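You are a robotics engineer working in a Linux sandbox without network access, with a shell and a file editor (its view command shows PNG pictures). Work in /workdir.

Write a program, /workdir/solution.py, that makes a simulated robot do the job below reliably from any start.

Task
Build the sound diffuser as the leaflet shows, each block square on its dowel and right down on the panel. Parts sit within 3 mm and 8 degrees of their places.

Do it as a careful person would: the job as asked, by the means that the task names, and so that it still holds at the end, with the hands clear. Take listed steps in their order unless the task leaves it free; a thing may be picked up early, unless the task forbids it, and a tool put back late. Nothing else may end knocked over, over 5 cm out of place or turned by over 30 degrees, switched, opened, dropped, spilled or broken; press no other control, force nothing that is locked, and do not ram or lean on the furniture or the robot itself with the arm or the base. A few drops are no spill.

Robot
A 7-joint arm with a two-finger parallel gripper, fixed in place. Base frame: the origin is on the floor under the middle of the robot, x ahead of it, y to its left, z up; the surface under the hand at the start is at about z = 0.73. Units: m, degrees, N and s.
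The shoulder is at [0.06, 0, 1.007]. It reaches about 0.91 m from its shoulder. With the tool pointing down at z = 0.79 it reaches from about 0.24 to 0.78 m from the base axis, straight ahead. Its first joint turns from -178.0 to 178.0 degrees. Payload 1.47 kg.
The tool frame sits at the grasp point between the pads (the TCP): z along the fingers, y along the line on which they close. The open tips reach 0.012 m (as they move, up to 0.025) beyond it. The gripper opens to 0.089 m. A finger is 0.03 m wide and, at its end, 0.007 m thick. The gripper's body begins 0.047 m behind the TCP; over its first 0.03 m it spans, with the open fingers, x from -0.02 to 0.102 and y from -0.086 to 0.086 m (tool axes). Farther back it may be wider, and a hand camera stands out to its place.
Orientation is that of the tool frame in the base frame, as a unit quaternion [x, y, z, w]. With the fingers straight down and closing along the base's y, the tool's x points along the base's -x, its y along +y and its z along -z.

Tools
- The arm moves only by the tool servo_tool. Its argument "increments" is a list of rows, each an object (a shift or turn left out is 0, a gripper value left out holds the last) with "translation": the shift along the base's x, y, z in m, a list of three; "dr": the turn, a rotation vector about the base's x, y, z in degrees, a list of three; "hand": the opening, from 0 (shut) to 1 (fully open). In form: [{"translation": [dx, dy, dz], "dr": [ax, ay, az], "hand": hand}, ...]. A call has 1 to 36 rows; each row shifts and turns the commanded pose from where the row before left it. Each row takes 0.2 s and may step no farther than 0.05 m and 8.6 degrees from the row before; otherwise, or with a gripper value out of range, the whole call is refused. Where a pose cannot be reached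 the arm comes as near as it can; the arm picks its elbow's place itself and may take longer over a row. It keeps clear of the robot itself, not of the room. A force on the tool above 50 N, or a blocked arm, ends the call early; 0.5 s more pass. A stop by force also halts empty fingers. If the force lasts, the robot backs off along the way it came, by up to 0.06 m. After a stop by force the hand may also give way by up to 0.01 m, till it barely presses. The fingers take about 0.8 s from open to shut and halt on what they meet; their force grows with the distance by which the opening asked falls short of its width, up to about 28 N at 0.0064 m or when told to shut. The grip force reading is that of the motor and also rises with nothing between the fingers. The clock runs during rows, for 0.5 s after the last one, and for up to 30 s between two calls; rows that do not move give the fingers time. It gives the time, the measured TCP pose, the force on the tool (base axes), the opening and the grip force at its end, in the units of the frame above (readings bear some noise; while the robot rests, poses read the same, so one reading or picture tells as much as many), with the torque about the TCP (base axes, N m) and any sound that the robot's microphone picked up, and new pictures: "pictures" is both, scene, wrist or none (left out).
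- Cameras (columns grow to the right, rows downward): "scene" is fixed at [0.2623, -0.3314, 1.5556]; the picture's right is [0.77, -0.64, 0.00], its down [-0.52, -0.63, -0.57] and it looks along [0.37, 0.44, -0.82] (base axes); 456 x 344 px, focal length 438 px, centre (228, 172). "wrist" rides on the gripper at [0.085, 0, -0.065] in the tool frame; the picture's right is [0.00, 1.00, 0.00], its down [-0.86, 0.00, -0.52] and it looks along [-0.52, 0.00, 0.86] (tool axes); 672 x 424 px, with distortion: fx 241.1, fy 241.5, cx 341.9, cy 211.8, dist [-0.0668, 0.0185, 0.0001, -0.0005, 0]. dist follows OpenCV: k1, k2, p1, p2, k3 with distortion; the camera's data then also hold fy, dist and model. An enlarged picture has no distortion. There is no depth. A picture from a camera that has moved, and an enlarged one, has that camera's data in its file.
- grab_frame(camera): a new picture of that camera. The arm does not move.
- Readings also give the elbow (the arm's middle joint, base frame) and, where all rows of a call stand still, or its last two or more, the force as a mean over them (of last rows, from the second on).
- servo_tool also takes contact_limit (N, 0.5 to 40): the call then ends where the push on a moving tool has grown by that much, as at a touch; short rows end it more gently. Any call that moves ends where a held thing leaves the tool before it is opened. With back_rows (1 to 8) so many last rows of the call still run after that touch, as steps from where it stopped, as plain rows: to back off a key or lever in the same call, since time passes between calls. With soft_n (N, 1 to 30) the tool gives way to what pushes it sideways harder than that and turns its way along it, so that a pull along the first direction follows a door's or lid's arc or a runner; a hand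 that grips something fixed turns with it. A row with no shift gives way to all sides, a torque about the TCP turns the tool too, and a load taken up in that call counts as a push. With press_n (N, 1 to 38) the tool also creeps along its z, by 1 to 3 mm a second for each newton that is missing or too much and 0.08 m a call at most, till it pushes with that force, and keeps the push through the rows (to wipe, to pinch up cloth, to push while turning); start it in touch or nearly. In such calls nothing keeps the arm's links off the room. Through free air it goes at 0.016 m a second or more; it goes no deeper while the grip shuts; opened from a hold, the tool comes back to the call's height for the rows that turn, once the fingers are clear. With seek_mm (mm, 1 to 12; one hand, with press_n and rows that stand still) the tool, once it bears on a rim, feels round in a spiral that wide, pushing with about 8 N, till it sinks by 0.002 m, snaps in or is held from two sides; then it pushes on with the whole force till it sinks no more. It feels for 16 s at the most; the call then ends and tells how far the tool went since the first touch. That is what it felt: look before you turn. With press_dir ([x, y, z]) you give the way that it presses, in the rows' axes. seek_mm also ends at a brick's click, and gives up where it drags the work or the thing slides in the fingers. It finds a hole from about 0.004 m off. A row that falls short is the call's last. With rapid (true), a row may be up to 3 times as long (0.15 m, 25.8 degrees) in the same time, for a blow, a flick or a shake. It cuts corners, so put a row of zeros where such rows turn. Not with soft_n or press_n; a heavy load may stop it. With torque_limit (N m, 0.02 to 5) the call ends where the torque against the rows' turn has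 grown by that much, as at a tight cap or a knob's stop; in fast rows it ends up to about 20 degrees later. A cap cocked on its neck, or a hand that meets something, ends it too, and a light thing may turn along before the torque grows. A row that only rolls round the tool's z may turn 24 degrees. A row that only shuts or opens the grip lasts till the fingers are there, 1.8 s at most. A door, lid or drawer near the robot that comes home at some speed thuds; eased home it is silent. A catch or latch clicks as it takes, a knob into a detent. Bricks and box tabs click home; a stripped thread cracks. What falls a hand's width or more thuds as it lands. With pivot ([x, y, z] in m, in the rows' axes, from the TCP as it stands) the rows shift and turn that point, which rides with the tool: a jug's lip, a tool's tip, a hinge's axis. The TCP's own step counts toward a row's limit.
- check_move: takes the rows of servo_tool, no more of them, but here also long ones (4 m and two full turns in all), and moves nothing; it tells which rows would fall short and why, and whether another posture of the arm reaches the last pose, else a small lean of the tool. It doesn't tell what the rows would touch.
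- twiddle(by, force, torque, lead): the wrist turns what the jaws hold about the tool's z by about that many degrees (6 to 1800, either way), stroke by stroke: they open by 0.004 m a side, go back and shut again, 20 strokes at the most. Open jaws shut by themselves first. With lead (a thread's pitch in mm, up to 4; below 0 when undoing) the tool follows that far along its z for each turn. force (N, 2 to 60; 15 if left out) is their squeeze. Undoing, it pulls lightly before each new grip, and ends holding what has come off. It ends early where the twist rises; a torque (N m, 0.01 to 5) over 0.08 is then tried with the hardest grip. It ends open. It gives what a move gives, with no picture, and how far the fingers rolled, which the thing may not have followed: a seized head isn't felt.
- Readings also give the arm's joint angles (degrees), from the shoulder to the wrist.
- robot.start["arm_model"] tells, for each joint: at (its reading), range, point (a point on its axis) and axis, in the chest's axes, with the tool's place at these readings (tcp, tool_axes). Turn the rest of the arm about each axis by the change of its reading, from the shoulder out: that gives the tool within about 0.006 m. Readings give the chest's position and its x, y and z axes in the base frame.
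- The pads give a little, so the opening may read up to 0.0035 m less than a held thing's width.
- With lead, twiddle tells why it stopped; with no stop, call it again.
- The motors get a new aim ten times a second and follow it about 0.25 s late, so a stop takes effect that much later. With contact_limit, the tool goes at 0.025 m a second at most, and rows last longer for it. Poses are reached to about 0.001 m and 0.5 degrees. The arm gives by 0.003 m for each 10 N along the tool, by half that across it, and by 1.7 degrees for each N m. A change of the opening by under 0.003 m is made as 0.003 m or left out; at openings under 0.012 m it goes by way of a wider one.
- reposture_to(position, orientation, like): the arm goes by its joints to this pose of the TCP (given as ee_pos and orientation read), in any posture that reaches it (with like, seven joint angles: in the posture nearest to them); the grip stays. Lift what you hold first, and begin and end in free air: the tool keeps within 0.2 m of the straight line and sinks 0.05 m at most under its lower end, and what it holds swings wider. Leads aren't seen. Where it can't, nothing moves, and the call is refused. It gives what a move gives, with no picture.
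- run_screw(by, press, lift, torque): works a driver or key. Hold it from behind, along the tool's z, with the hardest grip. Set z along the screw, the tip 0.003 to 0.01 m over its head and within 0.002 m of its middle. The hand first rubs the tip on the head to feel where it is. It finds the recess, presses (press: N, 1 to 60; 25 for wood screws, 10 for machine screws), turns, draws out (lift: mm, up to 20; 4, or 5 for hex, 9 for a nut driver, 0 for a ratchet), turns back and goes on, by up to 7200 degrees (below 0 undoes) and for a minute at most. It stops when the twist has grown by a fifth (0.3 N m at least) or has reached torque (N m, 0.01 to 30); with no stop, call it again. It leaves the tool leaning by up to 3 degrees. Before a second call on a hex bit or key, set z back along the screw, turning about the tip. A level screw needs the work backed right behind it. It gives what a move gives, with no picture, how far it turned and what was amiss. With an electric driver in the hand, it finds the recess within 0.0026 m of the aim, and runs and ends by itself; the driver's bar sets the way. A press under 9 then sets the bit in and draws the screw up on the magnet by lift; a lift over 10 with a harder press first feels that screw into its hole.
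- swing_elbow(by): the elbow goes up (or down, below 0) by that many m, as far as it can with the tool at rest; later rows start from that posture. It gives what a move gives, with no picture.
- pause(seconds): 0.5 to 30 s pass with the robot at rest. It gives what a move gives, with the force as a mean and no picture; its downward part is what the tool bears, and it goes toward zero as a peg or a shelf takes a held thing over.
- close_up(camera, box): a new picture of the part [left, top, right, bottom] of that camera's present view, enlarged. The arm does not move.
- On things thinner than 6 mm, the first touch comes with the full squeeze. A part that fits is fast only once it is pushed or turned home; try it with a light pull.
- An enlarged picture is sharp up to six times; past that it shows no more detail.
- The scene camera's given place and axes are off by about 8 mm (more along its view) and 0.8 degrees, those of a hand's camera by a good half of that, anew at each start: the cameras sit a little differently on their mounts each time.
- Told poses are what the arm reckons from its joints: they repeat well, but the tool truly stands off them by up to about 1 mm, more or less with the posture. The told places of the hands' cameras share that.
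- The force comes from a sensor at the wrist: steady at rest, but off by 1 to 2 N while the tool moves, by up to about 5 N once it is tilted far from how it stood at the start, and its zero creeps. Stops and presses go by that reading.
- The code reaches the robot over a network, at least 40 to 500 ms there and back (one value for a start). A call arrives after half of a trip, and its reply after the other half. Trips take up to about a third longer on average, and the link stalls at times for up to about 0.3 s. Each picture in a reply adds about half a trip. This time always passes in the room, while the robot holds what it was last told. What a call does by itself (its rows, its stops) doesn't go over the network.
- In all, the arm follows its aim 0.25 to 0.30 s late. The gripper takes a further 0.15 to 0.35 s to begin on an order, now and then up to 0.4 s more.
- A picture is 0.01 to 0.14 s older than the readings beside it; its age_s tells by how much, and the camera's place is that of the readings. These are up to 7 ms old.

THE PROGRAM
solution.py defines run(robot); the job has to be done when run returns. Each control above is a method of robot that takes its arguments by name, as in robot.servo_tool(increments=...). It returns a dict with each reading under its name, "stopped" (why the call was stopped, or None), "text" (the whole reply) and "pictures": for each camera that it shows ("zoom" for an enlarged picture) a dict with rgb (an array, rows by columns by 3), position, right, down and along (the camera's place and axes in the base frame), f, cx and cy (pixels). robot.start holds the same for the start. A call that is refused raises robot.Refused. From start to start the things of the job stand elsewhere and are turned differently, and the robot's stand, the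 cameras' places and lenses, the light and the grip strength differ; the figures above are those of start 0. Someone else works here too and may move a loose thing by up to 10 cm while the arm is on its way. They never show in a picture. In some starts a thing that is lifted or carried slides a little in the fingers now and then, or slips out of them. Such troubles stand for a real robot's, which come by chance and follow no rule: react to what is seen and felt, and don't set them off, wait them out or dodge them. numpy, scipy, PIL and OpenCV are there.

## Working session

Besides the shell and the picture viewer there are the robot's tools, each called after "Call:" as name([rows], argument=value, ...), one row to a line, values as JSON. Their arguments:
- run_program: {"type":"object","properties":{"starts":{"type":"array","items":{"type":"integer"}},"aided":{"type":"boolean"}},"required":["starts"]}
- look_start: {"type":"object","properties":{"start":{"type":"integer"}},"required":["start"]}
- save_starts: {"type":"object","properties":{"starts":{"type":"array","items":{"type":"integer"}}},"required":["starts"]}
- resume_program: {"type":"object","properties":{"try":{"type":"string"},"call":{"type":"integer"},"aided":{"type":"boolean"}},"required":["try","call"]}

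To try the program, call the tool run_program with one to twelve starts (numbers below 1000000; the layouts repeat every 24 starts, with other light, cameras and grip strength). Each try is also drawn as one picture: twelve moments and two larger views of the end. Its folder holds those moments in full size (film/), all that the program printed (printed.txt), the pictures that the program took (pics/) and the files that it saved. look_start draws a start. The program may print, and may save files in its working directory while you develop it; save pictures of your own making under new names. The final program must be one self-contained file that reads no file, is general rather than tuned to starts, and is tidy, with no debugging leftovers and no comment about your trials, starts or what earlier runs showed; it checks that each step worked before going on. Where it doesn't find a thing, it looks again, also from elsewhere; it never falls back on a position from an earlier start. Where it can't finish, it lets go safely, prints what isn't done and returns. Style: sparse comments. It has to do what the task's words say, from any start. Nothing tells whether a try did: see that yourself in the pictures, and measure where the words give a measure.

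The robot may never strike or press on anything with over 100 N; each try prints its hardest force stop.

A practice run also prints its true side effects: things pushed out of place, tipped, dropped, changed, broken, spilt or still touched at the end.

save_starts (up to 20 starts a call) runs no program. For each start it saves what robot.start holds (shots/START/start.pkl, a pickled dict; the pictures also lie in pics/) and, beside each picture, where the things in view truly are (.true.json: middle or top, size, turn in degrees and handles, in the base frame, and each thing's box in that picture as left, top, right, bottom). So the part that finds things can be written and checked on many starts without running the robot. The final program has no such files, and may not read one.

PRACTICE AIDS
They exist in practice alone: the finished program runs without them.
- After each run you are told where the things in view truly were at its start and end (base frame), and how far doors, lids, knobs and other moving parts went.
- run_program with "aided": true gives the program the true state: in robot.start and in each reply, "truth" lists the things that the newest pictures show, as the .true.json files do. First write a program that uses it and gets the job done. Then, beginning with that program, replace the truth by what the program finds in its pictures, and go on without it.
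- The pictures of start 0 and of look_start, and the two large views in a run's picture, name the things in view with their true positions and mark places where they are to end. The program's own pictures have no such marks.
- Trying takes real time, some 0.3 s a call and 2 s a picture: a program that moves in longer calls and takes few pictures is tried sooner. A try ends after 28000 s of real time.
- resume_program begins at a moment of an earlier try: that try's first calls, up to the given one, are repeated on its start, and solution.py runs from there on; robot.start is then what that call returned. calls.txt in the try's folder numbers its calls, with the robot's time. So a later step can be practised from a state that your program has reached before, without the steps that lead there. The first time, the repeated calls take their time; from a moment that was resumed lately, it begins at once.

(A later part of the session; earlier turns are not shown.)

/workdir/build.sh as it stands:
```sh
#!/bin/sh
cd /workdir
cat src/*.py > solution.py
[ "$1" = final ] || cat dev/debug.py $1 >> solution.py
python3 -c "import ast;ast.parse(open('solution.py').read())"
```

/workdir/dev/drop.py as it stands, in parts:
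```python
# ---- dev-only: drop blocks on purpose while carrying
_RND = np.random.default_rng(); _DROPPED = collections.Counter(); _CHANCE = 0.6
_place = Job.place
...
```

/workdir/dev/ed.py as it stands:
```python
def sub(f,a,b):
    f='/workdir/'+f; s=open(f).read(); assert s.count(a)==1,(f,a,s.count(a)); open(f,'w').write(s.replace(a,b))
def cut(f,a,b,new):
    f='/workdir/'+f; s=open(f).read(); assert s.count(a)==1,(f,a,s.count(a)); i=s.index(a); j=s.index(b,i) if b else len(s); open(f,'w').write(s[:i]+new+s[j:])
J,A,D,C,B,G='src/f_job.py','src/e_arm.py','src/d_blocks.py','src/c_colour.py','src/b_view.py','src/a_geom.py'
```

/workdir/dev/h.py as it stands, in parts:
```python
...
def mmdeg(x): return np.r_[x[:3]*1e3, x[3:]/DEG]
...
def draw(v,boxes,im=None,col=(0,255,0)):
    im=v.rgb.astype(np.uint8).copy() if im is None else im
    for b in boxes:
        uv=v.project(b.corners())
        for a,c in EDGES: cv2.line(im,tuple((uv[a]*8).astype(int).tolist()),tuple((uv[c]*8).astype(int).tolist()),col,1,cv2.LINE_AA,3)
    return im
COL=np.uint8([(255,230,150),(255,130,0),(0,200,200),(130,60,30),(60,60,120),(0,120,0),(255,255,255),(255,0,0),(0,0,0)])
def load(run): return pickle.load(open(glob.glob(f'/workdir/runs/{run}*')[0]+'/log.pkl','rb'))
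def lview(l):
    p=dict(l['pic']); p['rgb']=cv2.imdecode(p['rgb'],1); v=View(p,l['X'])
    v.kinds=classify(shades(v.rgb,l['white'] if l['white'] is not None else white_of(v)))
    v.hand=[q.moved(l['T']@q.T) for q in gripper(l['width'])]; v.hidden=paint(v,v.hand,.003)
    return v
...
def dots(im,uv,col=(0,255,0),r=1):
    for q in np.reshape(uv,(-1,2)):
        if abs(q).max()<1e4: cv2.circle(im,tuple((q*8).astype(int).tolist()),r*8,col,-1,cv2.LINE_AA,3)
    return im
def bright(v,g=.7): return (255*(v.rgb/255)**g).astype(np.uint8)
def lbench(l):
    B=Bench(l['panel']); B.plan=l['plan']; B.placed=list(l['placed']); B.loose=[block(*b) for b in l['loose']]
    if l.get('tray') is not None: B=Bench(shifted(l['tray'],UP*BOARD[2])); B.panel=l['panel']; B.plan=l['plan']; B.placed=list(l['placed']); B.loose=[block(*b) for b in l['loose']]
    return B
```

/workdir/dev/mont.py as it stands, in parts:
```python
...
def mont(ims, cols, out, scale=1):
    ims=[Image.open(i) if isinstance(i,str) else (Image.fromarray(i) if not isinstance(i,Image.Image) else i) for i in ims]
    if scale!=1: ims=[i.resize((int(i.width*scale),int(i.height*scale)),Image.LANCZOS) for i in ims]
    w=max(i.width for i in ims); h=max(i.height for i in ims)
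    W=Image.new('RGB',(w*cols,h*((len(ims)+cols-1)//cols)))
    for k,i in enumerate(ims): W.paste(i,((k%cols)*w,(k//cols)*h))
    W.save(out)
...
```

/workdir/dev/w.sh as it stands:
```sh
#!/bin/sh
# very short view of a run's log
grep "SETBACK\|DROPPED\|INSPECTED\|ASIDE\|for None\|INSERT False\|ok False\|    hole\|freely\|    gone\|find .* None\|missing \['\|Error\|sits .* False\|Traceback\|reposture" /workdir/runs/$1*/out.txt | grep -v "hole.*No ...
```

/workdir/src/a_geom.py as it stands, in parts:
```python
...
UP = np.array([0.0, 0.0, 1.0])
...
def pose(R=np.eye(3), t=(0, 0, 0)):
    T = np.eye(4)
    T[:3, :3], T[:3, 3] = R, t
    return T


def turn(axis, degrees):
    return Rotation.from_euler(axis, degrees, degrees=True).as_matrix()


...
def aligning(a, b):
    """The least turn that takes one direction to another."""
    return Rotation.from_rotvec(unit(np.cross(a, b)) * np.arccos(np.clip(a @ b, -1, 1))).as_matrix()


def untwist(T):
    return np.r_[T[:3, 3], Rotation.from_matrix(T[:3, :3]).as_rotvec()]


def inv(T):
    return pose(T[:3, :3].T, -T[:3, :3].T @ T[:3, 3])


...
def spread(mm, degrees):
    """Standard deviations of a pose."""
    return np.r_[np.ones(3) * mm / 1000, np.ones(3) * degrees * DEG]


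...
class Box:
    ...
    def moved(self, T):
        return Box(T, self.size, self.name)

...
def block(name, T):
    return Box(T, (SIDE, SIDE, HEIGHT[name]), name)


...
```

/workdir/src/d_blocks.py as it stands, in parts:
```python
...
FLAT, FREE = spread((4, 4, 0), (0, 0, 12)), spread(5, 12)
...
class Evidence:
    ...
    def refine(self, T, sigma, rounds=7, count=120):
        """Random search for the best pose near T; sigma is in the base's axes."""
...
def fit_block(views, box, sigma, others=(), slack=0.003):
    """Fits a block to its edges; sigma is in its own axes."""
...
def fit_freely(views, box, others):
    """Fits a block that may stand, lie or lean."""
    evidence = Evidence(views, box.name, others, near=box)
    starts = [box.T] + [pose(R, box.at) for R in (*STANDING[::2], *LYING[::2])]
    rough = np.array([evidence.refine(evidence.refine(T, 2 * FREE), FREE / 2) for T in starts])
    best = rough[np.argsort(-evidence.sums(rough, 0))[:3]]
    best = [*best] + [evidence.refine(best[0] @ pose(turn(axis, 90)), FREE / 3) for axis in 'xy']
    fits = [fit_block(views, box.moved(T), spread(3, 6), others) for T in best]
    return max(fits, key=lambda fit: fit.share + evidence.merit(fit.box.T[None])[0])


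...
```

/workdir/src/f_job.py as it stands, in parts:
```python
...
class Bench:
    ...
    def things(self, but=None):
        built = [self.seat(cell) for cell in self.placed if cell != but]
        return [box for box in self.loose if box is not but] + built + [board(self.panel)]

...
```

```bash
cd /workdir && cat dev/o4.py dev/h.py; grep -n "hold change" runs/021_start15/out.txt | awk '{print $(NF-2),$(NF-1),$NF}' | tr '\n' ';'; echo; grep -n "hold change.*False" -B2 runs/021_start15/out.txt | grep picture; python3 dev/o4.py 021_start15:108
```

```text
exec(open('dev/h.py').read())
ims=[]
for a in sys.argv[1:]:
    run,k=a.split(':'); L=load(run); l=L[int(k)]; v=lview(l)
    im=bright(v,.5)
    for hh,col in ((l['held'],(0,255,0)),(L[int(k)+1]['held'],(255,0,255))):
        if hh:
            b=block(hh[0],l['T']@hh[1]); p=box_edges(b,v.eye,BLOCK_ROUND,.004,True)[0]; dots(im,v.project(apply(b.T,p)),col,1)
    ims.append(im)
mont(ims,2,'pics/a.png')
import sys, glob, pickle, time
sys.path.insert(0,'/workdir/dev'); from mont import mont
for f in sorted(glob.glob('/workdir/src/*.py')): exec(compile(open(f).read(),f,'exec'))
np.set_printoptions(suppress=True, linewidth=200, precision=2)
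def mmdeg(x): return np.r_[x[:3]*1e3, x[3:]/DEG]
def tpanel(truth):
    P=[t for t in truth if 'panel' in t['name']][0]
    return level(*P['centre'][:2],0.7605,P['yaw']+90)
def tblocks(truth):
    return [block(t['name'].split()[0],level(*t['centre'][:2],0.7385+t['size'][2]/2,t['yaw']+90)) for t in truth if 'block' in t['name']]
def draw(v,boxes,im=None,col=(0,255,0)):
    im=v.rgb.astype(np.uint8).copy() if im is None else im
    for b in boxes:
        uv=v.project(b.corners())
        for a,c in EDGES: cv2.line(im,tuple((uv[a]*8).astype(int).tolist()),tuple((uv[c]*8).astype(int).tolist()),col,1,cv2.LINE_AA,3)
    return im
COL=np.uint8([(255,230,150),(255,130,0),(0,200,200),(130,60,30),(60,60,120),(0,120,0),(255,255,255),(255,0,0),(0,0,0)])
def load(run): return pickle.load(open(glob.glob(f'/workdir/runs/{run}*')[0]+'/log.pkl','rb'))
def lview(l):
    p=dict(l['pic']); p['rgb']=cv2.imdecode(p['rgb'],1); v=View(p,l['X'])
    v.kinds=classify(shades(v.rgb,l['white'] if l['white'] is not None else white_of(v)))
    v.hand=[q.moved(l['T']@q.T) for q in gripper(l['width'])]; v.hidden=paint(v,v.hand,.003)
    return v
def up(v,k,box=None):
    import copy; w=copy.copy(v); x0,y0,x1,y1=box or (0,0,v.shape[1],v.shape[0])
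    w.rgb=cv2.resize(v.rgb[y0:y1,x0:x1],None,fx=k,fy=k,interpolation=cv2.INTER_CUBIC).clip(0,255); w.f=v.f*k; w.centre=(v.centre-(x0,y0)+.5)*k-.5; w.shape=w.rgb.shape[:2]; return w
def dots(im,uv,col=(0,255,0),r=1):
    for q in np.reshape(uv,(-1,2)):
        if abs(q).max()<1e4: cv2.circle(im,tuple((q*8).astype(int).tolist()),r*8,col,-1,cv2.LINE_AA,3)
    return im
def bright(v,g=.7): return (255*(v.rgb/255)**g).astype(np.uint8)
def lbench(l):
    B=Bench(l['panel']); B.plan=l['plan']; B.placed=list(l['placed']); B.loose=[block(*b) for b in l['loose']]
    if l.get('tray') is not None: B=Bench(shifted(l['tray'],UP*BOARD[2])); B.panel=l['panel']; B.plan=l['plan']; B.placed=list(l['placed']); B.loose=[block(*b) for b in l['loose']]
    return B
0.93 0.93 1;0.96 0.96 1;0.96 0.96 1;0.99 0.99 1;0.97 0.97 1;0.99 0.99 1;0.96 0.96 1;0.98 0.98 1;0.99 0.99 1;0.96 0.96 1;0.98 0.98 1;1.0 1.0 1;1.0 1.0 1;0.99 0.99 1;1.0 1.0 1;0.98 0.98 1;1.0 1.0 1;0.97 0.97 1;0.98 0.98 1;0.91 0.91 1;0.88 0.98 85;1.0 1.0 1;0.97 0.97 1;0.99 0.99 1;0.72 0.72 2;0.92 0.92 1;0.93 0.93 1;0.96 0.96 1;0.95 0.95 1;0.95 0.95 1;0.83 0.83 2;0.98 0.98 1;0.99 0.99 1;0.86 0.86 2;0.94 0.94 1;0.93 0.93 1;0.44 0.44 2;0.47 0.47 2;0.5 0.98 85;0.81 0.86 85;0.89 0.89 2;0.9 0.9 1;0.91 0.91 1;0.91 0.91 1;0.94 0.94 1;0.87 0.89 85;0.97 0.97 1;0.94 0.94 1;0.83 0.84 85;
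480-  [336] picture #108 measure_hold
517-  [361] picture #118 measure_hold
```

View /workdir/pics/a.png

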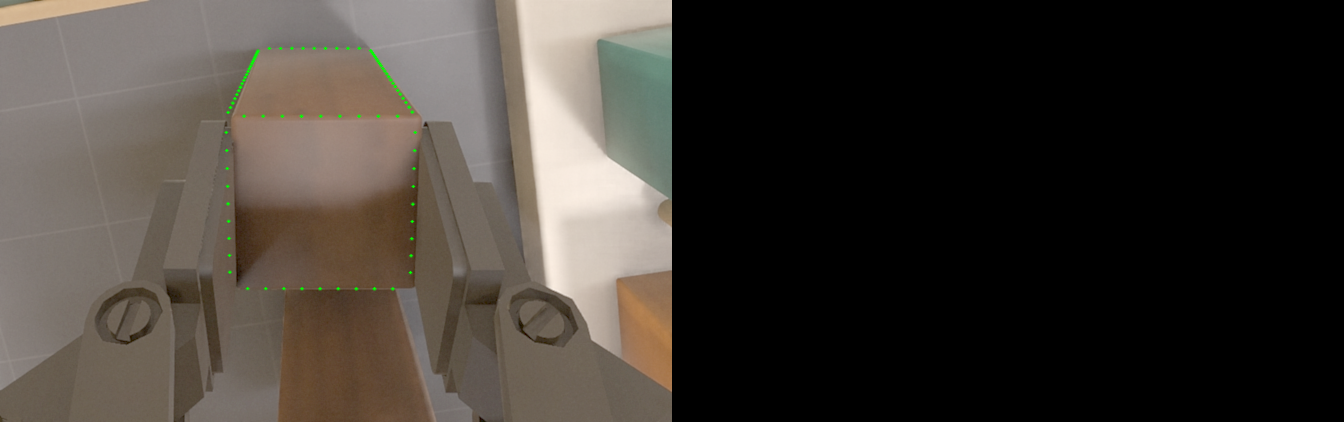

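```bash
cd /workdir && cat > dev/f1.py <<'E'
exec(open('dev/h.py').read())
ims=[]
for a in sys.argv[1:]:
    run,k=a.split(':'); L=load(run); l=L[int(k)]; v=lview(l); B=lbench(l)
    guess=block(l['held'][0],l['T']@l['held'][1])
    pinched=np.abs(l['held'][1][1,:3])>.7; sigma=spread(np.where(pinched,.7,2),np.where(pinched,2,.3))
    M=[]; _s=solve_pose
    def solve_pose(marks,*a):
        r=_s(marks,*a); M.append((marks,r)); return r
    fit=fit_block([v],guess,sigma,B.things(),slack=.002); solve_pose=_s
    print(fit.share,fit.score,mmdeg(untwist(inv(guess.T)@fit.box.T)))
    im=bright(v,.6); m=M[-1][0][0]; miss=M[-1][1][2]; scale=v.f/np.linalg.norm(guess.at-v.eye)
    ok=abs(miss)<max(.0004*scale,.8)
    dots(im,m.pixels[ok],(0,255,0)); dots(im,m.pixels[~ok],(255,0,255))
    ims+=[im,COL[v.kinds]]
mont(ims,2,'pics/a.png')
E
python3 dev/f1.py 021_start15:108 021_start15:118
```

```text
0.44379605227239294 7.377425507761245 [-0.2  -0.54  0.29  0.34  0.25  0.  ]
0.47216432549376036 14.110750293222154 [ 0.   -0.56 -0.56  0.21 -0.03 -0.01]
```

View /workdir/pics/a.png

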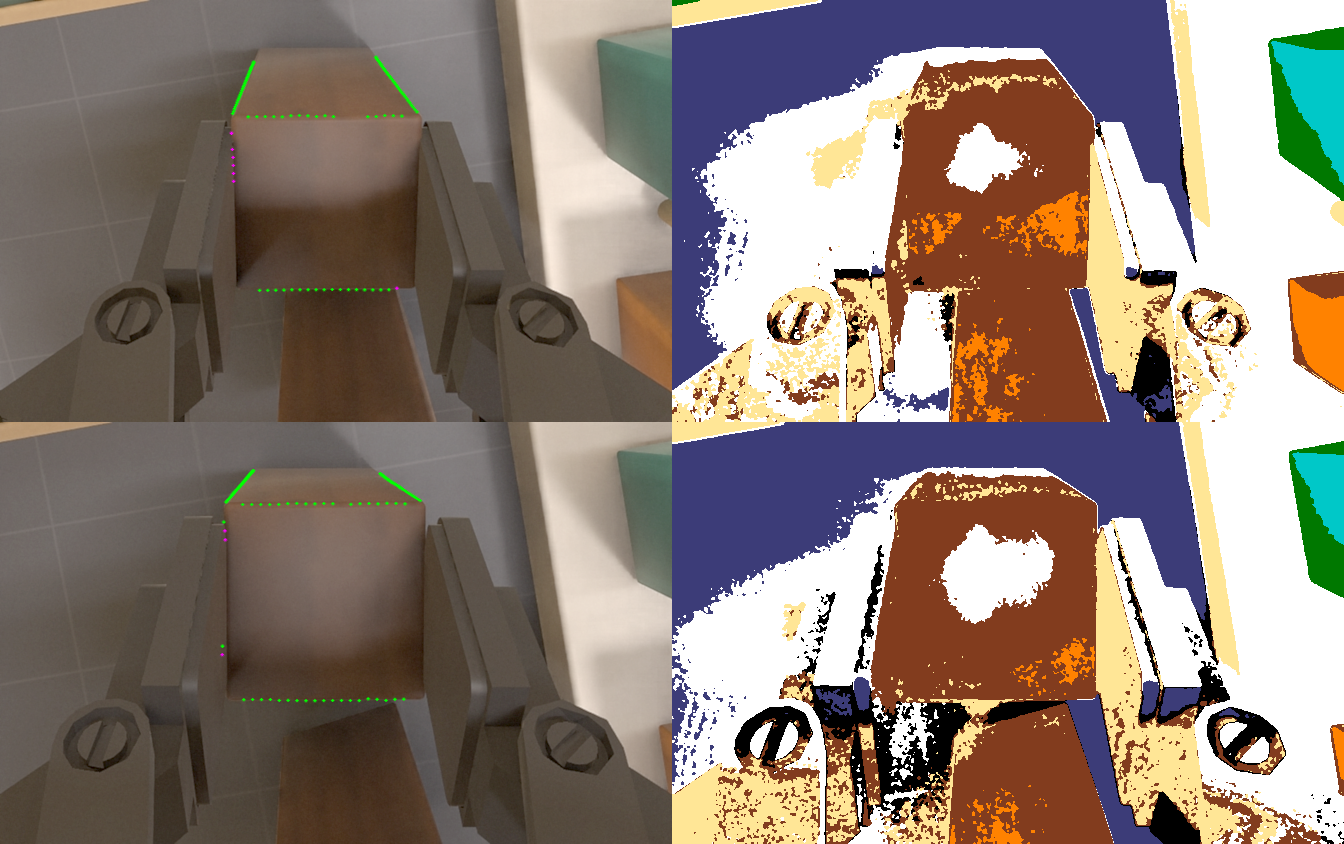

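```bash
cd /workdir && sed -i 's/_CHANCE = 0.6/_CHANCE = 0.4/' dev/drop.py && ./build.sh dev/drop.py
```

```text
(no output)
```

Call:
run_program(starts=[27,17,22], aided=true)

```text
start 27: the program ran to its end; ended at 1407 s after 812 calls; force stops 0; side effects: none; picture: runs/022_start27/film.png
truly, at the start (base frame, m): diffuser back panel middle [0.62, 0.086, 0.757], turned -91.0 degrees; teal wood block middle [0.697, -0.155, 0.771], turned -103.0 degrees; brown wood block middle [0.698, -0.08, 0.781], turned -96.0 degrees; orange wood block middle [0.616, -0.229, 0.761], turned -89.0 degrees; brown wood block middle [0.618, -0.079, 0.781], turned -82.0 degrees; brown wood block middle [0.702, 0.25, 0.781], turned -100.0 degrees; cream wood block middle [0.536, -0.228, 0.751], turned -93.0 degrees; teal wood block middle [0.617, -0.154, 0.771], turned -86.0 degrees; orange wood block middle [0.538, -0.078, 0.761], turned -79.0 degrees; orange wood block middle [0.542, 0.252, 0.761], turned -97.0 degrees; teal wood block middle [0.703, 0.325, 0.771], turned -90.0 degrees; brown wood block middle [0.622, 0.251, 0.781], turned -83.0 degrees; cream wood block middle [0.537, -0.153, 0.751], turned -101.0 degrees; cream wood block middle [0.623, 0.401, 0.751], turned -94.0 degrees; orange wood block middle [0.543, 0.327, 0.761], turned -87.0 degrees; cream wood block middle [0.543, 0.402, 0.751], turned -80.0 degrees
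truly, at the end (base frame, m): diffuser back panel middle [0.62, 0.086, 0.757], turned -91.0 degrees; teal wood block middle [0.652, 0.066, 0.793], turned -91.0 degrees; brown wood block middle [0.692, 0.105, 0.803], turned -91.0 degrees; orange wood block middle [0.574, 0.107, 0.783], turned -91.0 degrees; brown wood block middle [0.653, 0.145, 0.803], turned 179.0 degrees; brown wood block middle [0.613, 0.066, 0.803], turned 179.0 degrees; cream wood block middle [0.574, 0.146, 0.773], turned -91.0 degrees; teal wood block middle [0.573, 0.028, 0.793], turned 179.0 degrees; orange wood block middle [0.614, 0.146, 0.783], turned -91.0 degrees; orange wood block middle [0.652, 0.027, 0.783], turned -91.0 degrees; teal wood block middle [0.693, 0.144, 0.793], turned -91.0 degrees; brown wood block middle [0.691, 0.026, 0.803], turned -90.0 degrees; cream wood block middle [0.573, 0.067, 0.773], turned -91.0 degrees; cream wood block middle [0.652, 0.106, 0.773], turned -91.0 degrees; orange wood block middle [0.691, 0.065, 0.783], turned -91.0 degrees; cream wood block middle [0.612, 0.027, 0.773], turned -91.0 degrees
7x SETBACK dropped on purpose
1x INSPECTED False brown [413.  -61.3 749.7] axis [ 0.01 -1.    0.  ] yaw -25.6 | true off [1.  0.7 0.7] tilt 90 yaw 0.0
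1x SETBACK the brown block is not where it was put
1x Done: all blocks sit on their dowels.

start 17: the program ran to its end; ended at 1998 s after 1024 calls; force stops 0; side effects: none; picture: runs/022_start17/film.png
truly, at the start (base frame, m): diffuser back panel middle [0.666, 0.07, 0.757], turned -89.0 degrees; teal wood block middle [0.75, -0.168, 0.771], turned -101.0 degrees; brown wood block middle [0.748, -0.093, 0.781], turned -94.0 degrees; orange wood block middle [0.671, -0.245, 0.761], turned -87.0 degrees; brown wood block middle [0.668, -0.095, 0.781], turned -80.0 degrees; brown wood block middle [0.743, 0.237, 0.781], turned -98.0 degrees; cream wood block middle [0.591, -0.246, 0.751], turned -91.0 degrees; teal wood block middle [0.67, -0.17, 0.771], turned -84.0 degrees; orange wood block middle [0.588, -0.096, 0.761], turned -77.0 degrees; orange wood block middle [0.583, 0.234, 0.761], turned -95.0 degrees; teal wood block middle [0.742, 0.311, 0.771], turned -88.0 degrees; brown wood block middle [0.663, 0.235, 0.781], turned -81.0 degrees; cream wood block middle [0.59, -0.171, 0.751], turned -99.0 degrees; cream wood block middle [0.66, 0.385, 0.751], turned -92.0 degrees; orange wood block middle [0.582, 0.309, 0.761], turned -85.0 degrees; cream wood block middle [0.534, 0.366, 0.751], turned -82.0 degrees
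truly, at the end (base frame, m): diffuser back panel middle [0.666, 0.069, 0.757], turned -89.0 degrees; teal wood block middle [0.737, 0.13, 0.793], turned -87.0 degrees; brown wood block middle [0.659, 0.049, 0.803], turned 1.0 degrees; orange wood block middle [0.618, 0.088, 0.783], turned -4.0 degrees; brown wood block middle [0.697, 0.129, 0.803], turned 91.0 degrees; brown wood block middle [0.738, 0.09, 0.803], turned -89.0 degrees; cream wood block middle [0.619, 0.049, 0.773], turned -90.0 degrees; teal wood block middle [0.699, 0.05, 0.793], turned -89.0 degrees; orange wood block middle [0.657, 0.128, 0.783], turned -92.0 degrees; orange wood block middle [0.7, 0.011, 0.783], turned -89.0 degrees; teal wood block middle [0.621, 0.009, 0.793], turned -178.0 degrees; brown wood block middle [0.739, 0.011, 0.803], turned -89.0 degrees; cream wood block middle [0.618, 0.128, 0.773], turned -90.0 degrees; cream wood block middle [0.698, 0.089, 0.773], turned -179.0 degrees; orange wood block middle [0.738, 0.051, 0.783], turned -89.0 degrees; cream wood block middle [0.66, 0.01, 0.773], turned -88.0 degrees
9x SETBACK dropped on purpose
5x SETBACK a block slipped out of the fingers
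1x Done: all blocks sit on their dowels.

start 22: the program ran to its end; ended at 1570 s after 861 calls; force stops 0; side effects: none; picture: runs/022_start22/film.png
truly, at the start (base frame, m): diffuser back panel middle [0.667, 0.023, 0.757], turned -87.0 degrees; teal wood block middle [0.759, -0.213, 0.771], turned -99.0 degrees; brown wood block middle [0.755, -0.138, 0.781], turned -92.0 degrees; orange wood block middle [0.682, -0.291, 0.761], turned -85.0 degrees; brown wood block middle [0.675, -0.142, 0.781], turned -78.0 degrees; brown wood block middle [0.765, 0.19, 0.781], turned 93.0 degrees; cream wood block middle [0.602, -0.295, 0.751], turned -89.0 degrees; teal wood block middle [0.679, -0.217, 0.771], turned -82.0 degrees; orange wood block middle [0.595, -0.145, 0.761], turned -75.0 degrees; orange wood block middle [0.58, 0.184, 0.761], turned -93.0 degrees; teal wood block middle [0.736, 0.267, 0.771], turned -86.0 degrees; brown wood block middle [0.66, 0.188, 0.781], turned -79.0 degrees; cream wood block middle [0.599, -0.22, 0.751], turned -97.0 degrees; cream wood block middle [0.653, 0.338, 0.751], turned -90.0 degrees; orange wood block middle [0.576, 0.259, 0.761], turned -83.0 degrees; cream wood block middle [0.573, 0.334, 0.751], turned -76.0 degrees
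truly, at the end (base frame, m): diffuser back panel middle [0.668, 0.023, 0.757], turned -87.0 degrees; teal wood block middle [0.624, -0.038, 0.793], turned -177.0 degrees; brown wood block middle [0.738, 0.046, 0.803], turned -88.0 degrees; orange wood block middle [0.62, 0.041, 0.783], turned -87.0 degrees; brown wood block middle [0.742, -0.033, 0.803], turned -87.0 degrees; brown wood block middle [0.697, 0.084, 0.803], turned 92.0 degrees; cream wood block middle [0.663, -0.036, 0.773], turned -88.0 degrees; teal wood block middle [0.659, 0.043, 0.793], turned -87.0 degrees; orange wood block middle [0.702, -0.035, 0.783], turned -87.0 degrees; orange wood block middle [0.657, 0.082, 0.783], turned -87.0 degrees; teal wood block middle [0.736, 0.086, 0.793], turned -87.0 degrees; brown wood block middle [0.661, 0.003, 0.803], turned -88.0 degrees; cream wood block middle [0.618, 0.08, 0.773], turned -87.0 degrees; cream wood block middle [0.699, 0.045, 0.773], turned -88.0 degrees; orange wood block middle [0.74, 0.007, 0.783], turned -87.0 degrees; cream wood block middle [0.622, 0.001, 0.773], turned -87.0 degrees
7x SETBACK dropped on purpose
1x SETBACK the fingers did not get a good hold of the cream block
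1x Done: all blocks sit on their dowels.
```

```bash
cd /workdir; W=150 dev/w.sh 022_start17
```

```text
 [1] reposture
DROPPED cream 0.18 [0.67 0.27 0.87]
SETBACK dropped on purpose
 share 0.87 [1.02 1. ] hole 0.02INSPECTED True cream [642. 357.6 752.3] axis [ 0. 0 1.] yaw -5.1 | [0 -1.4 1.3] tilt 0 yaw -5.0
DROPPED cream 1.06 [0.62 0.13 0.82]
SETBACK dropped on purpose
 share 0.75 [1.02 0.99] hole 0.02INSPECTED True cream [617.7 127.4 774. ] axis [0 0 1.] yaw -1.6 | [-0.3 -0.6 1. ] tilt 0 yaw -2.0
 grip cream [617.7 127.4 774. ] axis [0 0 1.] yaw -1.6 for None cost 2.56 cpu 1.6 yaw -2 lean 10 roll 0 w 0.05
ASIDE cream
 share 0.84 [1.02 1. ] hole 0.02INSPECTED True cream [462.4 -9.5 743.5] axis [0. 0. 1.] yaw -0.9 | [ 0.4 -1.5 1.5] tilt 0 yaw 0.0
DROPPED cream 0.84 [0.62 0.05 0.87]
SETBACK dropped on purpose
 share 0.59 [1.02 0.93] hole 0.02INSPECTED True cream [572.3 29.9 773.9] axis [-0.01 0. 1. ] yaw 3.2 | [-0.7 -1.1 0.9] tilt 0 yaw 3.0
 grip cream [572.3 29.9 773.9] axis [-0.01 0. 1. ] yaw 3.2 for None cost 0.78 cpu 0.5 yaw 3 lean 0 roll 0 w 0.06
ASIDE cream
 share 0.88 [1.02 1. ] hole 0.02INSPECTED True cream [460.8 65.2 743.2] axis [0. 0. 1.] yaw -0.2 | [-0.2 -1.8 1.2] tilt 0 yaw 0.0
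DROPPED orange 0.83 [0.73 0.01 0.88]
SETBACK dropped on purpose
 gone teal [ 669.6 -171.3 771.6] axis [0. 0. 1.] yaw 4.9 | [-0.4 -1.3 0.6] tilt 0 yaw 6.0
 share 0.76 [1.01 1. ] hole 0.06INSPECTED True brown [ 663.4 -104.6 782.1] axis [0. 0. 1.] yaw 8.4 | [ 0.4 -0.6 1.1] tilt 0 yaw 8.0
 share 0.71 [1.02 1. ] hole 0.04INSPECTED True teal [ 669.7 -170.3 772.5] axis [0. 0. 1.] yaw 6.3 | [-0.3 -0.3 1.5] tilt 0 yaw 6.0
 share 0.77 [1.02 1. ] hole 0.03 hole 0.46INSPECTED True orange [688.5 -60.9 758.8] axis [-0.99 0.1 0 ] yaw 4.9 | [-0.5 -0.9 0.8] tilt 90 yaw 38.0
 [296] reposture
 grip orange [688.5 -60.9 758.8] axis [-0.99 0.1 0 ] yaw 4.9 for None cost 16.47 cpu 6.4 yaw 84 lean 0 roll 0 w 0.057
ASIDE orange
SETBACK a block slipped out of the fingers
 share 0.74 [1.02 0.99] hole 0.46 hole 0.04INSPECTED True orange [465.1 -17.2 749.8] axis [-0.01 1. 0 ] yaw -7.8 | [ 0.1 -1.2 0.8] tilt 90 yaw -45.0
 grip orange [465.1 -17.2 749.8] axis [-0.01 1. 0 ] yaw -7.8 for None cost 6.09 cpu 13.3 yaw 91 lean -30 roll 0 w 0.06
ASIDE orange
 [413] reposture
 share 0.88 [1.02 0.99] hole 0.01INSPECTED True orange [461.8 -86.2 753.7] axis [0. 0. 1.] yaw 44.2 | [-0.2 -1.2 1.7] tilt 0 yaw 44.0
DROPPED teal 0.12 [0.73 0.2 0.9 ]
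SETBACK dropped on purpose
 share 0.82 [1.02 1. ] hole 0.29INSPECTED True teal [735.2 331.4 758.2] axis [-0.06 1. 0. ] yaw 3.2 | [-0.8 -0.6 0.2] tilt 90 yaw -7.0
SETBACK a block slipped out of the fingers
 share 0.71 [1.02 1. ] hole 0.03INSPECTED True teal [ 751.7 -166.9 771.8] axis [0. 0. 1.] yaw -12.3 | [-0.3 -0.9 0.8] tilt 0 yaw -12.0
DROPPED teal 0.98 [0.7 0.05 0.91]
SETBACK dropped on purpose
 share 0.7 [1.01 0.98] hole 0.04INSPECTED True teal [652.5 55. 810.3] axis [-0.37 -0.04 0.93] yaw -9.3 | [-84.5 -75. 17.3] tilt 0 yaw 4.0
 grip teal [652.5 55. 810.3] axis [-0.37 -0.04 0.93] yaw -9.3 for None cost 1.08 cpu 0.5 yaw -9 lean 10 roll -6 w 0.06
ASIDE teal
 share 0.75 [1.02 1. ] hole 0.04INSPECTED True teal [463.2 -10. 763. ] axis [ 0. 0 1.] yaw -0.5 | [-206.8 160. -8. ] tilt 0 yaw 6.0
 grip teal [735.5 332.6 757.1] axis [-0.06 1. 0.01] yaw 3.2 for None cost 14.65 cpu 2.6 yaw 3 lean 20 roll -1 w 0.087
ASIDE teal
 share 0.87 [1.01 1. ] hole 0.27 hole 0.03INSPECTED True teal [462.2 66.1 749.5] axis [ 0. 1. -0.] yaw -0.3 | [ 0.2 -1.9 0.5] tilt 90 yaw 0.0
 grip teal [462.2 66.1 749.5] axis [ 0. 1. -0.] yaw -0.3 for None cost 5.84 cpu 10.7 yaw 90 lean -30 roll 0 w 0.06
ASIDE teal
 [654] reposture
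 share 0.76 [1.02 1. ] hole 0.03INSPECTED True teal [463.7 -84.2 763.3] axis [0. 0. 1.] yaw 44.6 | [-0.3 -1.2 1.3] tilt 0 yaw -45.0
DROPPED teal 1.02 [0.62 0.01 0.86]
SETBACK dropped on purpose
 share 0.51 [1.02 0.98] hole 0.03INSPECTED True teal [619.5 9.4 794.2] axis [ 0.03 -0.04 1. ] yaw 2.8 | [-0.5 0.4 1.2] tilt 0 yaw 2.0
SETBACK a block slipped out of the fingers
 share 0.78 [1.01 0.99] hole 0.05INSPECTED True brown [731.6 238. 781.9] axis [ 0. 0 1.] yaw -5.4 | [-0.4 -1. 0.9] tilt 0 yaw -5.0
SETBACK a block slipped out of the fingers
 share 0.68 [1.01 1. ] hole 0.05INSPECTED True brown [731.6 237.8 782. ] axis [ 0. 0 1.] yaw -5.3 | [-0.4 -1.2 1. ] tilt 0 yaw -5.0
DROPPED brown 0.86 [0.74 0.01 0.93]
SETBACK dropped on purpose
 share 0.83 [1.01 1. ] hole 0.54 hole 0.05INSPECTED True brown [ 740.4 -136.5 758.4] axis [-0.07 -1. 0 ] yaw 8.8 | [-0.6 -0.5 0.4] tilt 90 yaw 5.0
DROPPED brown 0.55 [0.69 0.05 0.95]
SETBACK dropped on purpose
 share 0.74 [1.01 1. ] hole 0.04 hole 0.64INSPECTED True brown [ 697.1 -100.6 758.4] axis [-0.44 -0.9 0. ] yaw -14.7 | [ 0.1 -0.6 0.4] tilt 90 yaw -26.0
 share 0.8 [1.01 1. ] hole 0.04 hole 0.40INSPECTED True brown [ 742.9 -137.2 758.2] axis [-0.12 -0.99 0 ] yaw -7.2 | [-0.1 -0.2 0.2] tilt 90 yaw 0.0
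 grip brown [ 742.9 -137.2 758.2] axis [-0.12 -0.99 0 ] yaw -7.2 for None cost 18.37 cpu 2.0 yaw 83 lean 0 roll 0 w 0.05
ASIDE brown
 share 0.82 [1.01 1. ] hole 0.02INSPECTED True brown [461.7 -9.9 749.7] axis [ 0. -1. 0.] yaw 0.0 | [-0.3 -0.9 0.7] tilt 90 yaw 0.0
 grip brown [ 697.1 -100.6 758.4] axis [-0.44 -0.9 0. ] yaw -14.7 for None cost 6.38 cpu 6.8 yaw 64 lean 55 roll 0 w 0.06
ASIDE brown
 share 0.52 [1.01 0.99] hole 0.31INSPECTED True brown [ 464.4 -160.1 749.3] axis [0 1. -0.] yaw 3.3 | [-0.6 -1.1 0.3] tilt 90 yaw 0.0
 [900] reposture
 grip brown [ 464.4 -160.1 749.3] axis [0 1. -0.] yaw 3.3 for None cost 7.85 cpu 5.6 yaw -90 lean 55 roll 4 w 0.06
ASIDE brown
 share 0.55 [1.01 0.98] hole 0.05INSPECTED True brown [ 465.5 -160.1 773.3] axis [ 0. 0 1.] yaw -0.7 | [ 0.5 -1.1 1.3] tilt 0 yaw -1.0
 grip brown [461.7 -9.9 749.7] axis [ 0. -1. 0.] yaw 0.0 for None cost 6.01 cpu 4.2 yaw -90 lean -30 roll 0 w 0.06
ASIDE brown
 [961] reposture
 share 0.86 [1.02 1. ] hole 0.06INSPECTED True brown [461. 64.5 773.2] axis [ 0. 0 1.] yaw -44.7 | [0 -1.5 1.2] tilt 0 yaw -45.0
SETBACK a block slipped out of the fingers
 share 0.88 [1.02 0.99] hole 0.05INSPECTED True brown [461.5 63.5 773.3] axis [ 0. 0 1.] yaw -44.7 | [ 0.5 -1.5 1.3] tilt 0 yaw -45.0
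```

```bash
cd /workdir && for f in runs/0{16,17,18,19,20,21,22}*/out.txt; do echo "$f: picks $(grep -c 'jaws 0 ' $f) slips $(grep -c 'SETBACK a block slipped' $f) force $(grep 'jaws 0 ' $f | tail -1 | awk '{print $5}')"; done; grep -B4 "SETBACK a block slipped" runs/022_start17/out.txt | sed -E 's/ +/ /g; s/J \[[^]]*\]//' | cut -c1-210 | grep -v picture
```

```text
runs/016_start0/out.txt: picks 16 slips 0 force 27.3
runs/016_start25/out.txt: picks 16 slips 0 force 27.4
runs/016_start3/out.txt: picks 17 slips 1 force 27.9
runs/016_start7/out.txt: picks 18 slips 2 force 20.4
runs/017*/out.txt: picks  slips  force 
runs/018_start12/out.txt: picks 16 slips 0 force 28.0
runs/019_start4/out.txt: picks 9 slips 2 force 25.3
runs/020_start5/out.txt: picks 27 slips 1 force 28.1
runs/021_start10/out.txt: picks 16 slips 0 force 27.7
runs/021_start13/out.txt: picks 16 slips 0 force 27.8
runs/021_start15/out.txt: picks 18 slips 0 force 27.7
runs/021_start31/out.txt: picks 16 slips 0 force 27.5
runs/022_start17/out.txt: picks 39 slips 5 force 26.8
runs/022_start22/out.txt: picks 33 slips 0 force 27.5
runs/022_start27/out.txt: picks 31 slips 0 force 21.9
 hold change [16.03 -1.82 -0.48 -0.23 -0.4 -2.22] ok True share 0.5 0.95 85
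 [377] t748.9 move [461.6 -8.2 809.6] err [ 0.5 0.33 0.05 0.22 0.11 -0.35]  F [0.6, 0.1, 0.4] w 0.0448 CL
 [378] t749.8 move [461.6 -8.2 774.7] err [ 0.5 0.63 33.08 0.22 0.11 -0.35]  F [0.3, 0.1, 0.4] w 0.0336 stopped in row 2: the held thing left the tool; the commanded pose is now the measured one CL
SETBACK a block slipped out of the fingers
--
 hold change [-1.33 -0.14 0.05 0.12 -0.09 -0. ] ok True share 1.0 1.0 1
PLACE (0, 0)
 [479] t952.3 move [ 748.4 -168.9 903.5] err [ -1.22 -0.89 -31.71 0.15 0.07 -0. ]  F [-0.3, 0.2, 0.8] w 0.0 stopped in row 5: the held thing left the tool; the commanded pose is now the measured one 
SETBACK a block slipped out of the fingers
--
 hold change [-0.3 -0.95 -0.68 0.03 -0.27 -0.04] ok True share 0.82 0.82 2
PLACE (0, 1)
 [698] t1379.1 move [739. 236. 935.4] err [ 0.15 -0.49 -32.79 0.07 0.15 -0.06]  F [-0.2, 0.4, 0.3] w 0.0272 stopped in row 5: the held thing left the tool; the commanded pose is now the measured one 
SETBACK a block slipped out of the fingers
--
 hold change [-0.24 -0.95 -0.53 0.3 -0.21 -0.04] ok True share 0.86 0.86 2
 [723] t1421.2 move [729. 238.2 929. ] err [ 0.37 0.14 0.08 -0.01 -0.15 0.21]  F [-0.3, 0.4, 0.0] w 0.0381 
 [724] t1422.7 move [729. 238.2 929. ] err [ 0.27 0.14 -0.12 -0.01 -0.15 0.21]  F [-0.1, 0.5, 0.0] w 0.0381 
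 [725] t1423.9 move [729.1 238.2 940.9] err [-0.1 0.11 -0.2 -0. -0.11 0.16]  F [-0.4, 0.7, 0.5] w 0.0 stopped in row 3: the held thing left the tool; the commanded pose is now the measured one 
SETBACK a block slipped out of the fingers
--
 hold change [-0.48 -0.34 -0.52 0.73 -0.27 0.07] ok True share 0.85 0.86 2
PLACE (2, 2)
 [977] t1919.0 move [459.8 65.7 934. ] err [ 0.05 0.29 0.48 -0.15 -0.15 -0.03]  F [-0.3, 0.7, 0.3] w 0.0 stopped in row 8: the held thing left the tool; the commanded pose is now the measured one 
SETBACK a block slipped out of the fingersgrep: runs/017*/out.txt: No such file or directory
grep: runs/017*/out.txt: No such file or directory
grep: runs/017*/out.txt: No such file or directory
```

```bash
cd /workdir && grep -B12 -A2 "INSPECTED False" runs/022_start27/out.txt | sed -E 's/ +/ /g; s/J \[[^]]*\]//' | cut -c1-170; cat dev/o3.py
```

```text
 [732] t1261.7 move [412.3 -57.8 841.9] err [ 0.53 0.27 0.1 -0.16 -0.06 0.25]  F [0.2, 0.8, -0.2] w 0.0541 
 [733] t1263.5 move [412.4 -57.7 918.2] err [ 0.2 0.4 0.21 -0.12 -0.04 0.19]  F [0.6, 0.8, 0.0] w 0.0541 
 [734] reposture [28.2, 5.8, -20.1, 102.7, 0.4, 62.2, 8.2]
 [735] t1268.6 move [339.4 28.1 902.8] err [-0.46 -0.07 -0.4 0. -0.18 -0.11]  F [0.4, 0.9, 0.0] w 0.0887 
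 [736] picture #242 inspect
 [737] t1270.2 move [412.8 26.6 889.4] err [ 0.11 -0. -0.77 -0.23 0.23 -0. ]  F [0.4, 0.9, -0.1] w 0.0887 
 [738] picture #243 inspect
 [739] t1272.4 move [ 412.5 -150. 889.6] err [-0.18 -0.14 0.29 0.11 0.11 -0. ]  F [0.2, 0.8, 0.0] w 0.0887 
 [740] picture #244 inspect
 [741] t1274.3 move [ 326. -151.2 896. ] err [-0.16 0.75 0.21 -0.01 -0.11 0.11]  F [0.2, 0.5, 0.1] w 0.0887 
 [742] picture #245 inspect
 freely brown [410.7 -63.2 747.9] axis [-0.01 -1. -0.01] yaw -7.7 share 0.33 [1.01 0.93]
INSPECTED False brown [413. -61.3 749.7] axis [ 0.01 -1. 0. ] yaw -25.6 | true off [1. 0.7 0.7] tilt 90 yaw 0.0
SETBACK the brown block is not where it was put
 [743] t1277.4 move [ 325.9 -151. 930. ] err [ 0.18 -0.13 0.4 -0.01 -0.08 0.09]  F [0.5, 0.8, -0.3] w 0.0887 
exec(open('dev/h.py').read())
L=load(sys.argv[1]); k=float(sys.argv[2])
mont([cv2.resize(bright(lview(L[int(i)])),None,fx=k,fy=k,interpolation=cv2.INTER_AREA) for i in sys.argv[3:]],4 if k<.6 else 2,'pics/a.png')
```

```bash
cd /workdir && cat > dev/f2.py <<'E'
exec(open('dev/h.py').read())
run=sys.argv[1]; k=int(sys.argv[2]); L=load(run); V=[lview(l) for l in L[k:k+4]]; B=lbench(L[k]); box=block(*L[k]['subject'])
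others=[b for b in B.things() if np.linalg.norm(b.at-box.at)>1e-6]
f=fit_freely(V,box,others); print(f.share,f.score,f.box.at*1e3,f.box.T[:3,:3].round(2))
g=fit_block(V,box,spread(3,6),others); print(g.share,g.score,g.box.at*1e3,g.box.T[:3,:3].round(2))
s=.5
mont([cv2.resize(i,None,fx=s,fy=s,interpolation=cv2.INTER_AREA) for i in [draw(v,[f.box],bright(v,.6)) for v in V]+[COL[v.kinds] for v in V]],4,'pics/a.png')
E
python3 dev/f2.py 022_start27 242
```

```text
0.32947222623786265 -157.38185428366842 [410.74 -63.24 747.88] [[-0.11  0.99 -0.01]
 [ 0.01 -0.   -1.  ]
 [-0.99 -0.11 -0.01]]
0.6168157300577677 273.84544194092405 [412.22 -62.54 748.99] [[-0.01  1.    0.  ]
 [-0.    0.   -1.  ]
 [-1.   -0.01  0.  ]]
```

View /workdir/pics/a.png

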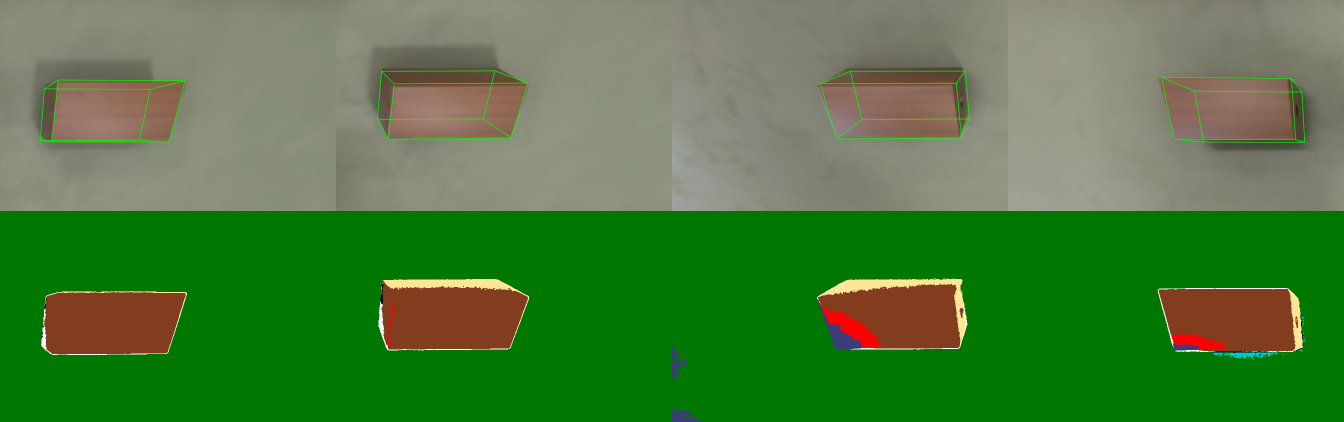

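```bash
cd /workdir && cat > dev/s5.py <<'E'
exec(open('dev/h.py').read())
for run in sys.argv[1:]:
    L=load(run); k=0; out=[]
    while k<len(L):
        if L[k]['tag']!='inspect': k+=1; continue
        V=[lview(l) for l in L[k:k+4]]; B=lbench(L[k]); box=block(*L[k]['subject'])
        others=[b for b in B.things() if np.linalg.norm(b.at-box.at)>1e-6]
        t0=time.time(); f=fit_freely(V,box,others)
        tr=[t for t in L[k+3]['truth'] if t['name'].startswith(box.name)]
        d=min([np.linalg.norm(f.box.at-t['centre']) for t in tr]+[.099])*1e3
        out.append(f'{k}{box.name[0]} {f.share:.2f} d{d:.1f} t{np.degrees(np.arccos(abs(f.box.T[2,:3]).max())):.0f}'); k+=4
    print(run,'; '.join(out))
E
python3 dev/s5.py 022_start27 022_start17 > /tmp/before.txt
python3 - <<'E'
exec(open('/workdir/dev/ed.py').read())
sub(D,"""    best = [*best] + [evidence.refine(best[0] @ pose(turn(axis, 90)), FREE / 3) for axis in 'xy']
""","""    turned = [evidence.refine(best[0] @ pose(turn(axis, 90)), FREE / 3) for axis in 'xy']
""")
sub(D,"""    fits = [fit_block(views, box.moved(T), spread(3, 6), others) for T in best]
""","""    fits = [fit_block(views, box.moved(T), spread(3, 6), others) for T in (box.T, levelled(best[0]), *best, *turned)]
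""")
sub(A,"""def untwist(T):""","""def levelled(T):
    \"\"\"The nearest pose that has one of its axes upright.\"\"\"
    k = np.abs(T[2, :3]).argmax()
    return pose(aligning(T[:3, k], UP * np.sign(T[2, k])) @ T[:3, :3], T[:3, 3])


def untwist(T):""")
E
python3 dev/s5.py 022_start27 022_start17 > /tmp/after.txt; cat /tmp/before.txt /tmp/after.txt
```

```text
022_start27 14c 0.64 d0.7 t1; 18c 0.70 d0.5 t1; 56o 0.71 d0.5 t0; 63o 0.74 d1.0 t0; 87o 0.63 d2.1 t0; 94o 0.71 d0.7 t1; 139t 0.80 d0.7 t0; 146t 0.78 d0.7 t0; 153t 0.80 d0.5 t0; 170b 0.78 d1.4 t1; 187b 0.56 d0.8 t0; 197b 0.84 d1.1 t0; 204b 0.39 d2.8 t8; 211b 0.61 d0.5 t0; 225b 0.62 d0.6 t0; 235b 0.43 d3.4 t16; 242b 0.33 d2.1 t6; 250b 0.43 d2.2 t8; 257b 0.59 d0.9 t0
022_start17 20c 0.87 d1.9 t0; 44c 0.75 d1.2 t0; 51c 0.84 d2.2 t0; 68c 0.59 d1.6 t0; 75c 0.88 d2.2 t0; 92b 0.76 d1.4 t0; 96t 0.71 d1.6 t0; 100o 0.77 d1.3 t0; 132o 0.74 d1.4 t0; 140o 0.88 d2.1 t0; 157t 0.82 d1.0 t0; 167t 0.71 d1.3 t0; 184t 0.70 d99.0 t22; 191t 0.75 d99.0 t0; 213t 0.87 d2.0 t0; 220t 0.76 d1.8 t0; 230t 0.51 d1.4 t3; 240b 0.78 d1.4 t0; 250b 0.68 d1.6 t0; 267b 0.83 d0.8 t0; 284b 0.74 d0.7 t0; 288b 0.80 d0.3 t0; 295b 0.82 d1.2 t0; 303b 0.52 d1.2 t4; 310b 0.55 d1.8 t0; 324b 0.86 d1.9 t0; 334b 0.88 d2.1 t0Traceback (most recent call last):
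  File "<stdin>", line 8, in <module>
  File "<string>", line 2, in sub
AssertionError: ('/workdir/src/e_arm.py', 'def untwist(T):', 0)
Traceback (most recent call last):
  File "/workdir/dev/s5.py", line 8, in <module>
    t0=time.time(); f=fit_freely(V,box,others)
                      ~~~~~~~~~~^^^^^^^^^^^^^^
  File "/workdir/src/d_blocks.py", line 161, in fit_freely
    fits = [fit_block(views, box.moved(T), spread(3, 6), others) for T in (box.T, levelled(best[0]), *best, *turned)]
                                                                                  ^^^^^^^^
NameError: name 'levelled' is not defined. Did you mean: 'reversed'?
```

```bash
cd /workdir && python3 - <<'E'
exec(open('/workdir/dev/ed.py').read())
sub(G,"""def untwist(T):""","""def levelled(T):
    \"\"\"The nearest pose that has one of its axes upright.\"\"\"
    k = np.abs(T[2, :3]).argmax()
    return pose(aligning(T[:3, k], UP * np.sign(T[2, k])) @ T[:3, :3], T[:3, 3])


def untwist(T):""")
E
python3 dev/s5.py 022_start27 022_start17
```

```text
022_start27 14c 0.64 d0.7 t1; 18c 0.70 d0.5 t1; 56o 0.71 d0.5 t0; 63o 0.74 d1.0 t0; 87o 0.63 d2.1 t0; 94o 0.71 d0.7 t1; 139t 0.80 d0.7 t0; 146t 0.78 d0.7 t0; 153t 0.80 d0.5 t0; 170b 0.78 d1.4 t1; 187b 0.56 d0.7 t0; 197b 0.84 d1.1 t0; 204b 0.55 d0.3 t1; 211b 0.61 d0.5 t0; 225b 0.62 d0.6 t0; 235b 0.65 d0.6 t0; 242b 0.62 d0.6 t0; 250b 0.73 d0.7 t1; 257b 0.59 d0.9 t0
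022_start17 20c 0.87 d1.9 t0; 44c 0.75 d1.2 t0; 51c 0.84 d2.2 t0; 68c 0.59 d1.6 t0; 75c 0.88 d2.2 t0; 92b 0.76 d1.4 t0; 96t 0.71 d1.6 t0; 100o 0.77 d1.3 t0; 132o 0.74 d1.4 t0; 140o 0.88 d2.1 t0; 157t 0.82 d1.0 t0; 167t 0.71 d1.3 t0; 184t 0.70 d99.0 t22; 191t 0.76 d99.0 t0; 213t 0.87 d2.0 t0; 220t 0.76 d1.8 t0; 230t 0.75 d1.2 t1; 240b 0.78 d1.4 t0; 250b 0.68 d1.6 t0; 267b 0.83 d0.8 t0; 284b 0.74 d0.7 t0; 288b 0.80 d0.3 t0; 295b 0.82 d1.2 t0; 303b 0.75 d1.2 t1; 310b 0.57 d1.7 t0; 324b 0.88 d1.9 t0; 334b 0.88 d2.1 t0
```

```bash
cd /workdir; grep -h "SURVEYED" runs/02[12]*/out.txt | awk '{print $NF}' | sort | uniq -c; grep -h "^CAL\|^TOUCH" runs/02[12]*/out.txt | cut -c1-150; grep -h "hold change" runs/02[12]*/out.txt | grep -c False; grep -c "INSERT False" runs/02[12]*/out.txt
```

```text
      2 7
      3 8
     41 9
TOUCH 761.1846880907373 vision 760.8821810300018
CAL [-2.77  0.64 -5.01 -0.54 -0.14 -0.44] [665.26  74.82 761.18   0.     0.     2.43]
TOUCH 761.1846880907373 vision 760.8542423671347
CAL [-1.11 -0.66  0.26 -0.   -0.6   0.  ] [610.28 -21.61 761.18   0.     0.    -0.03]
TOUCH 761.1846880907373 vision 759.9679151798678
CAL [-3.71  4.01 -9.78  0.76 -0.57  0.08] [669.55 132.27 761.16   0.     0.     0.53]
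TOUCH 761.0846880907372 vision 760.249918716998
CAL [ 0.75 -0.81  2.15  0.18  0.35  0.48] [614.76 120.1  761.07   0.     0.     1.82]
TOUCH 761.0846880907372 vision 761.0058633975256
CAL [ 1.35  1.64 -5.58 -0.23 -0.04  0.61] [665.4   69.14 761.08   0.     0.     1.  ]
TOUCH 760.5846880907372 vision 759.71943377161
CAL [-1.05 -0.93  2.8  -0.34  0.28 -0.37] [665.89  23.27 760.57   0.     0.     2.6 ]
TOUCH 760.1846880907373 vision 760.6229489439959
CAL [-2.36 -2.06  5.38 -0.08  0.59  0.34] [619.45  85.68 760.19   0.     0.    -0.82]
3
runs/021_start10/out.txt:1
runs/021_start13/out.txt:1
runs/021_start15/out.txt:0
runs/021_start31/out.txt:0
runs/022_start17/out.txt:0
runs/022_start22/out.txt:0
runs/022_start27/out.txt:0
```

```bash
cd /workdir && python3 - <<'E'
exec(open('dev/h.py').read())
L=load('021_start13'); k=[i for i,l in enumerate(L) if l['tag']=='read_leaflet']; print(k)
mont([bright(lview(L[k[0]]),.9)],1,'pics/a.png')
E
```

```text
[9]
```

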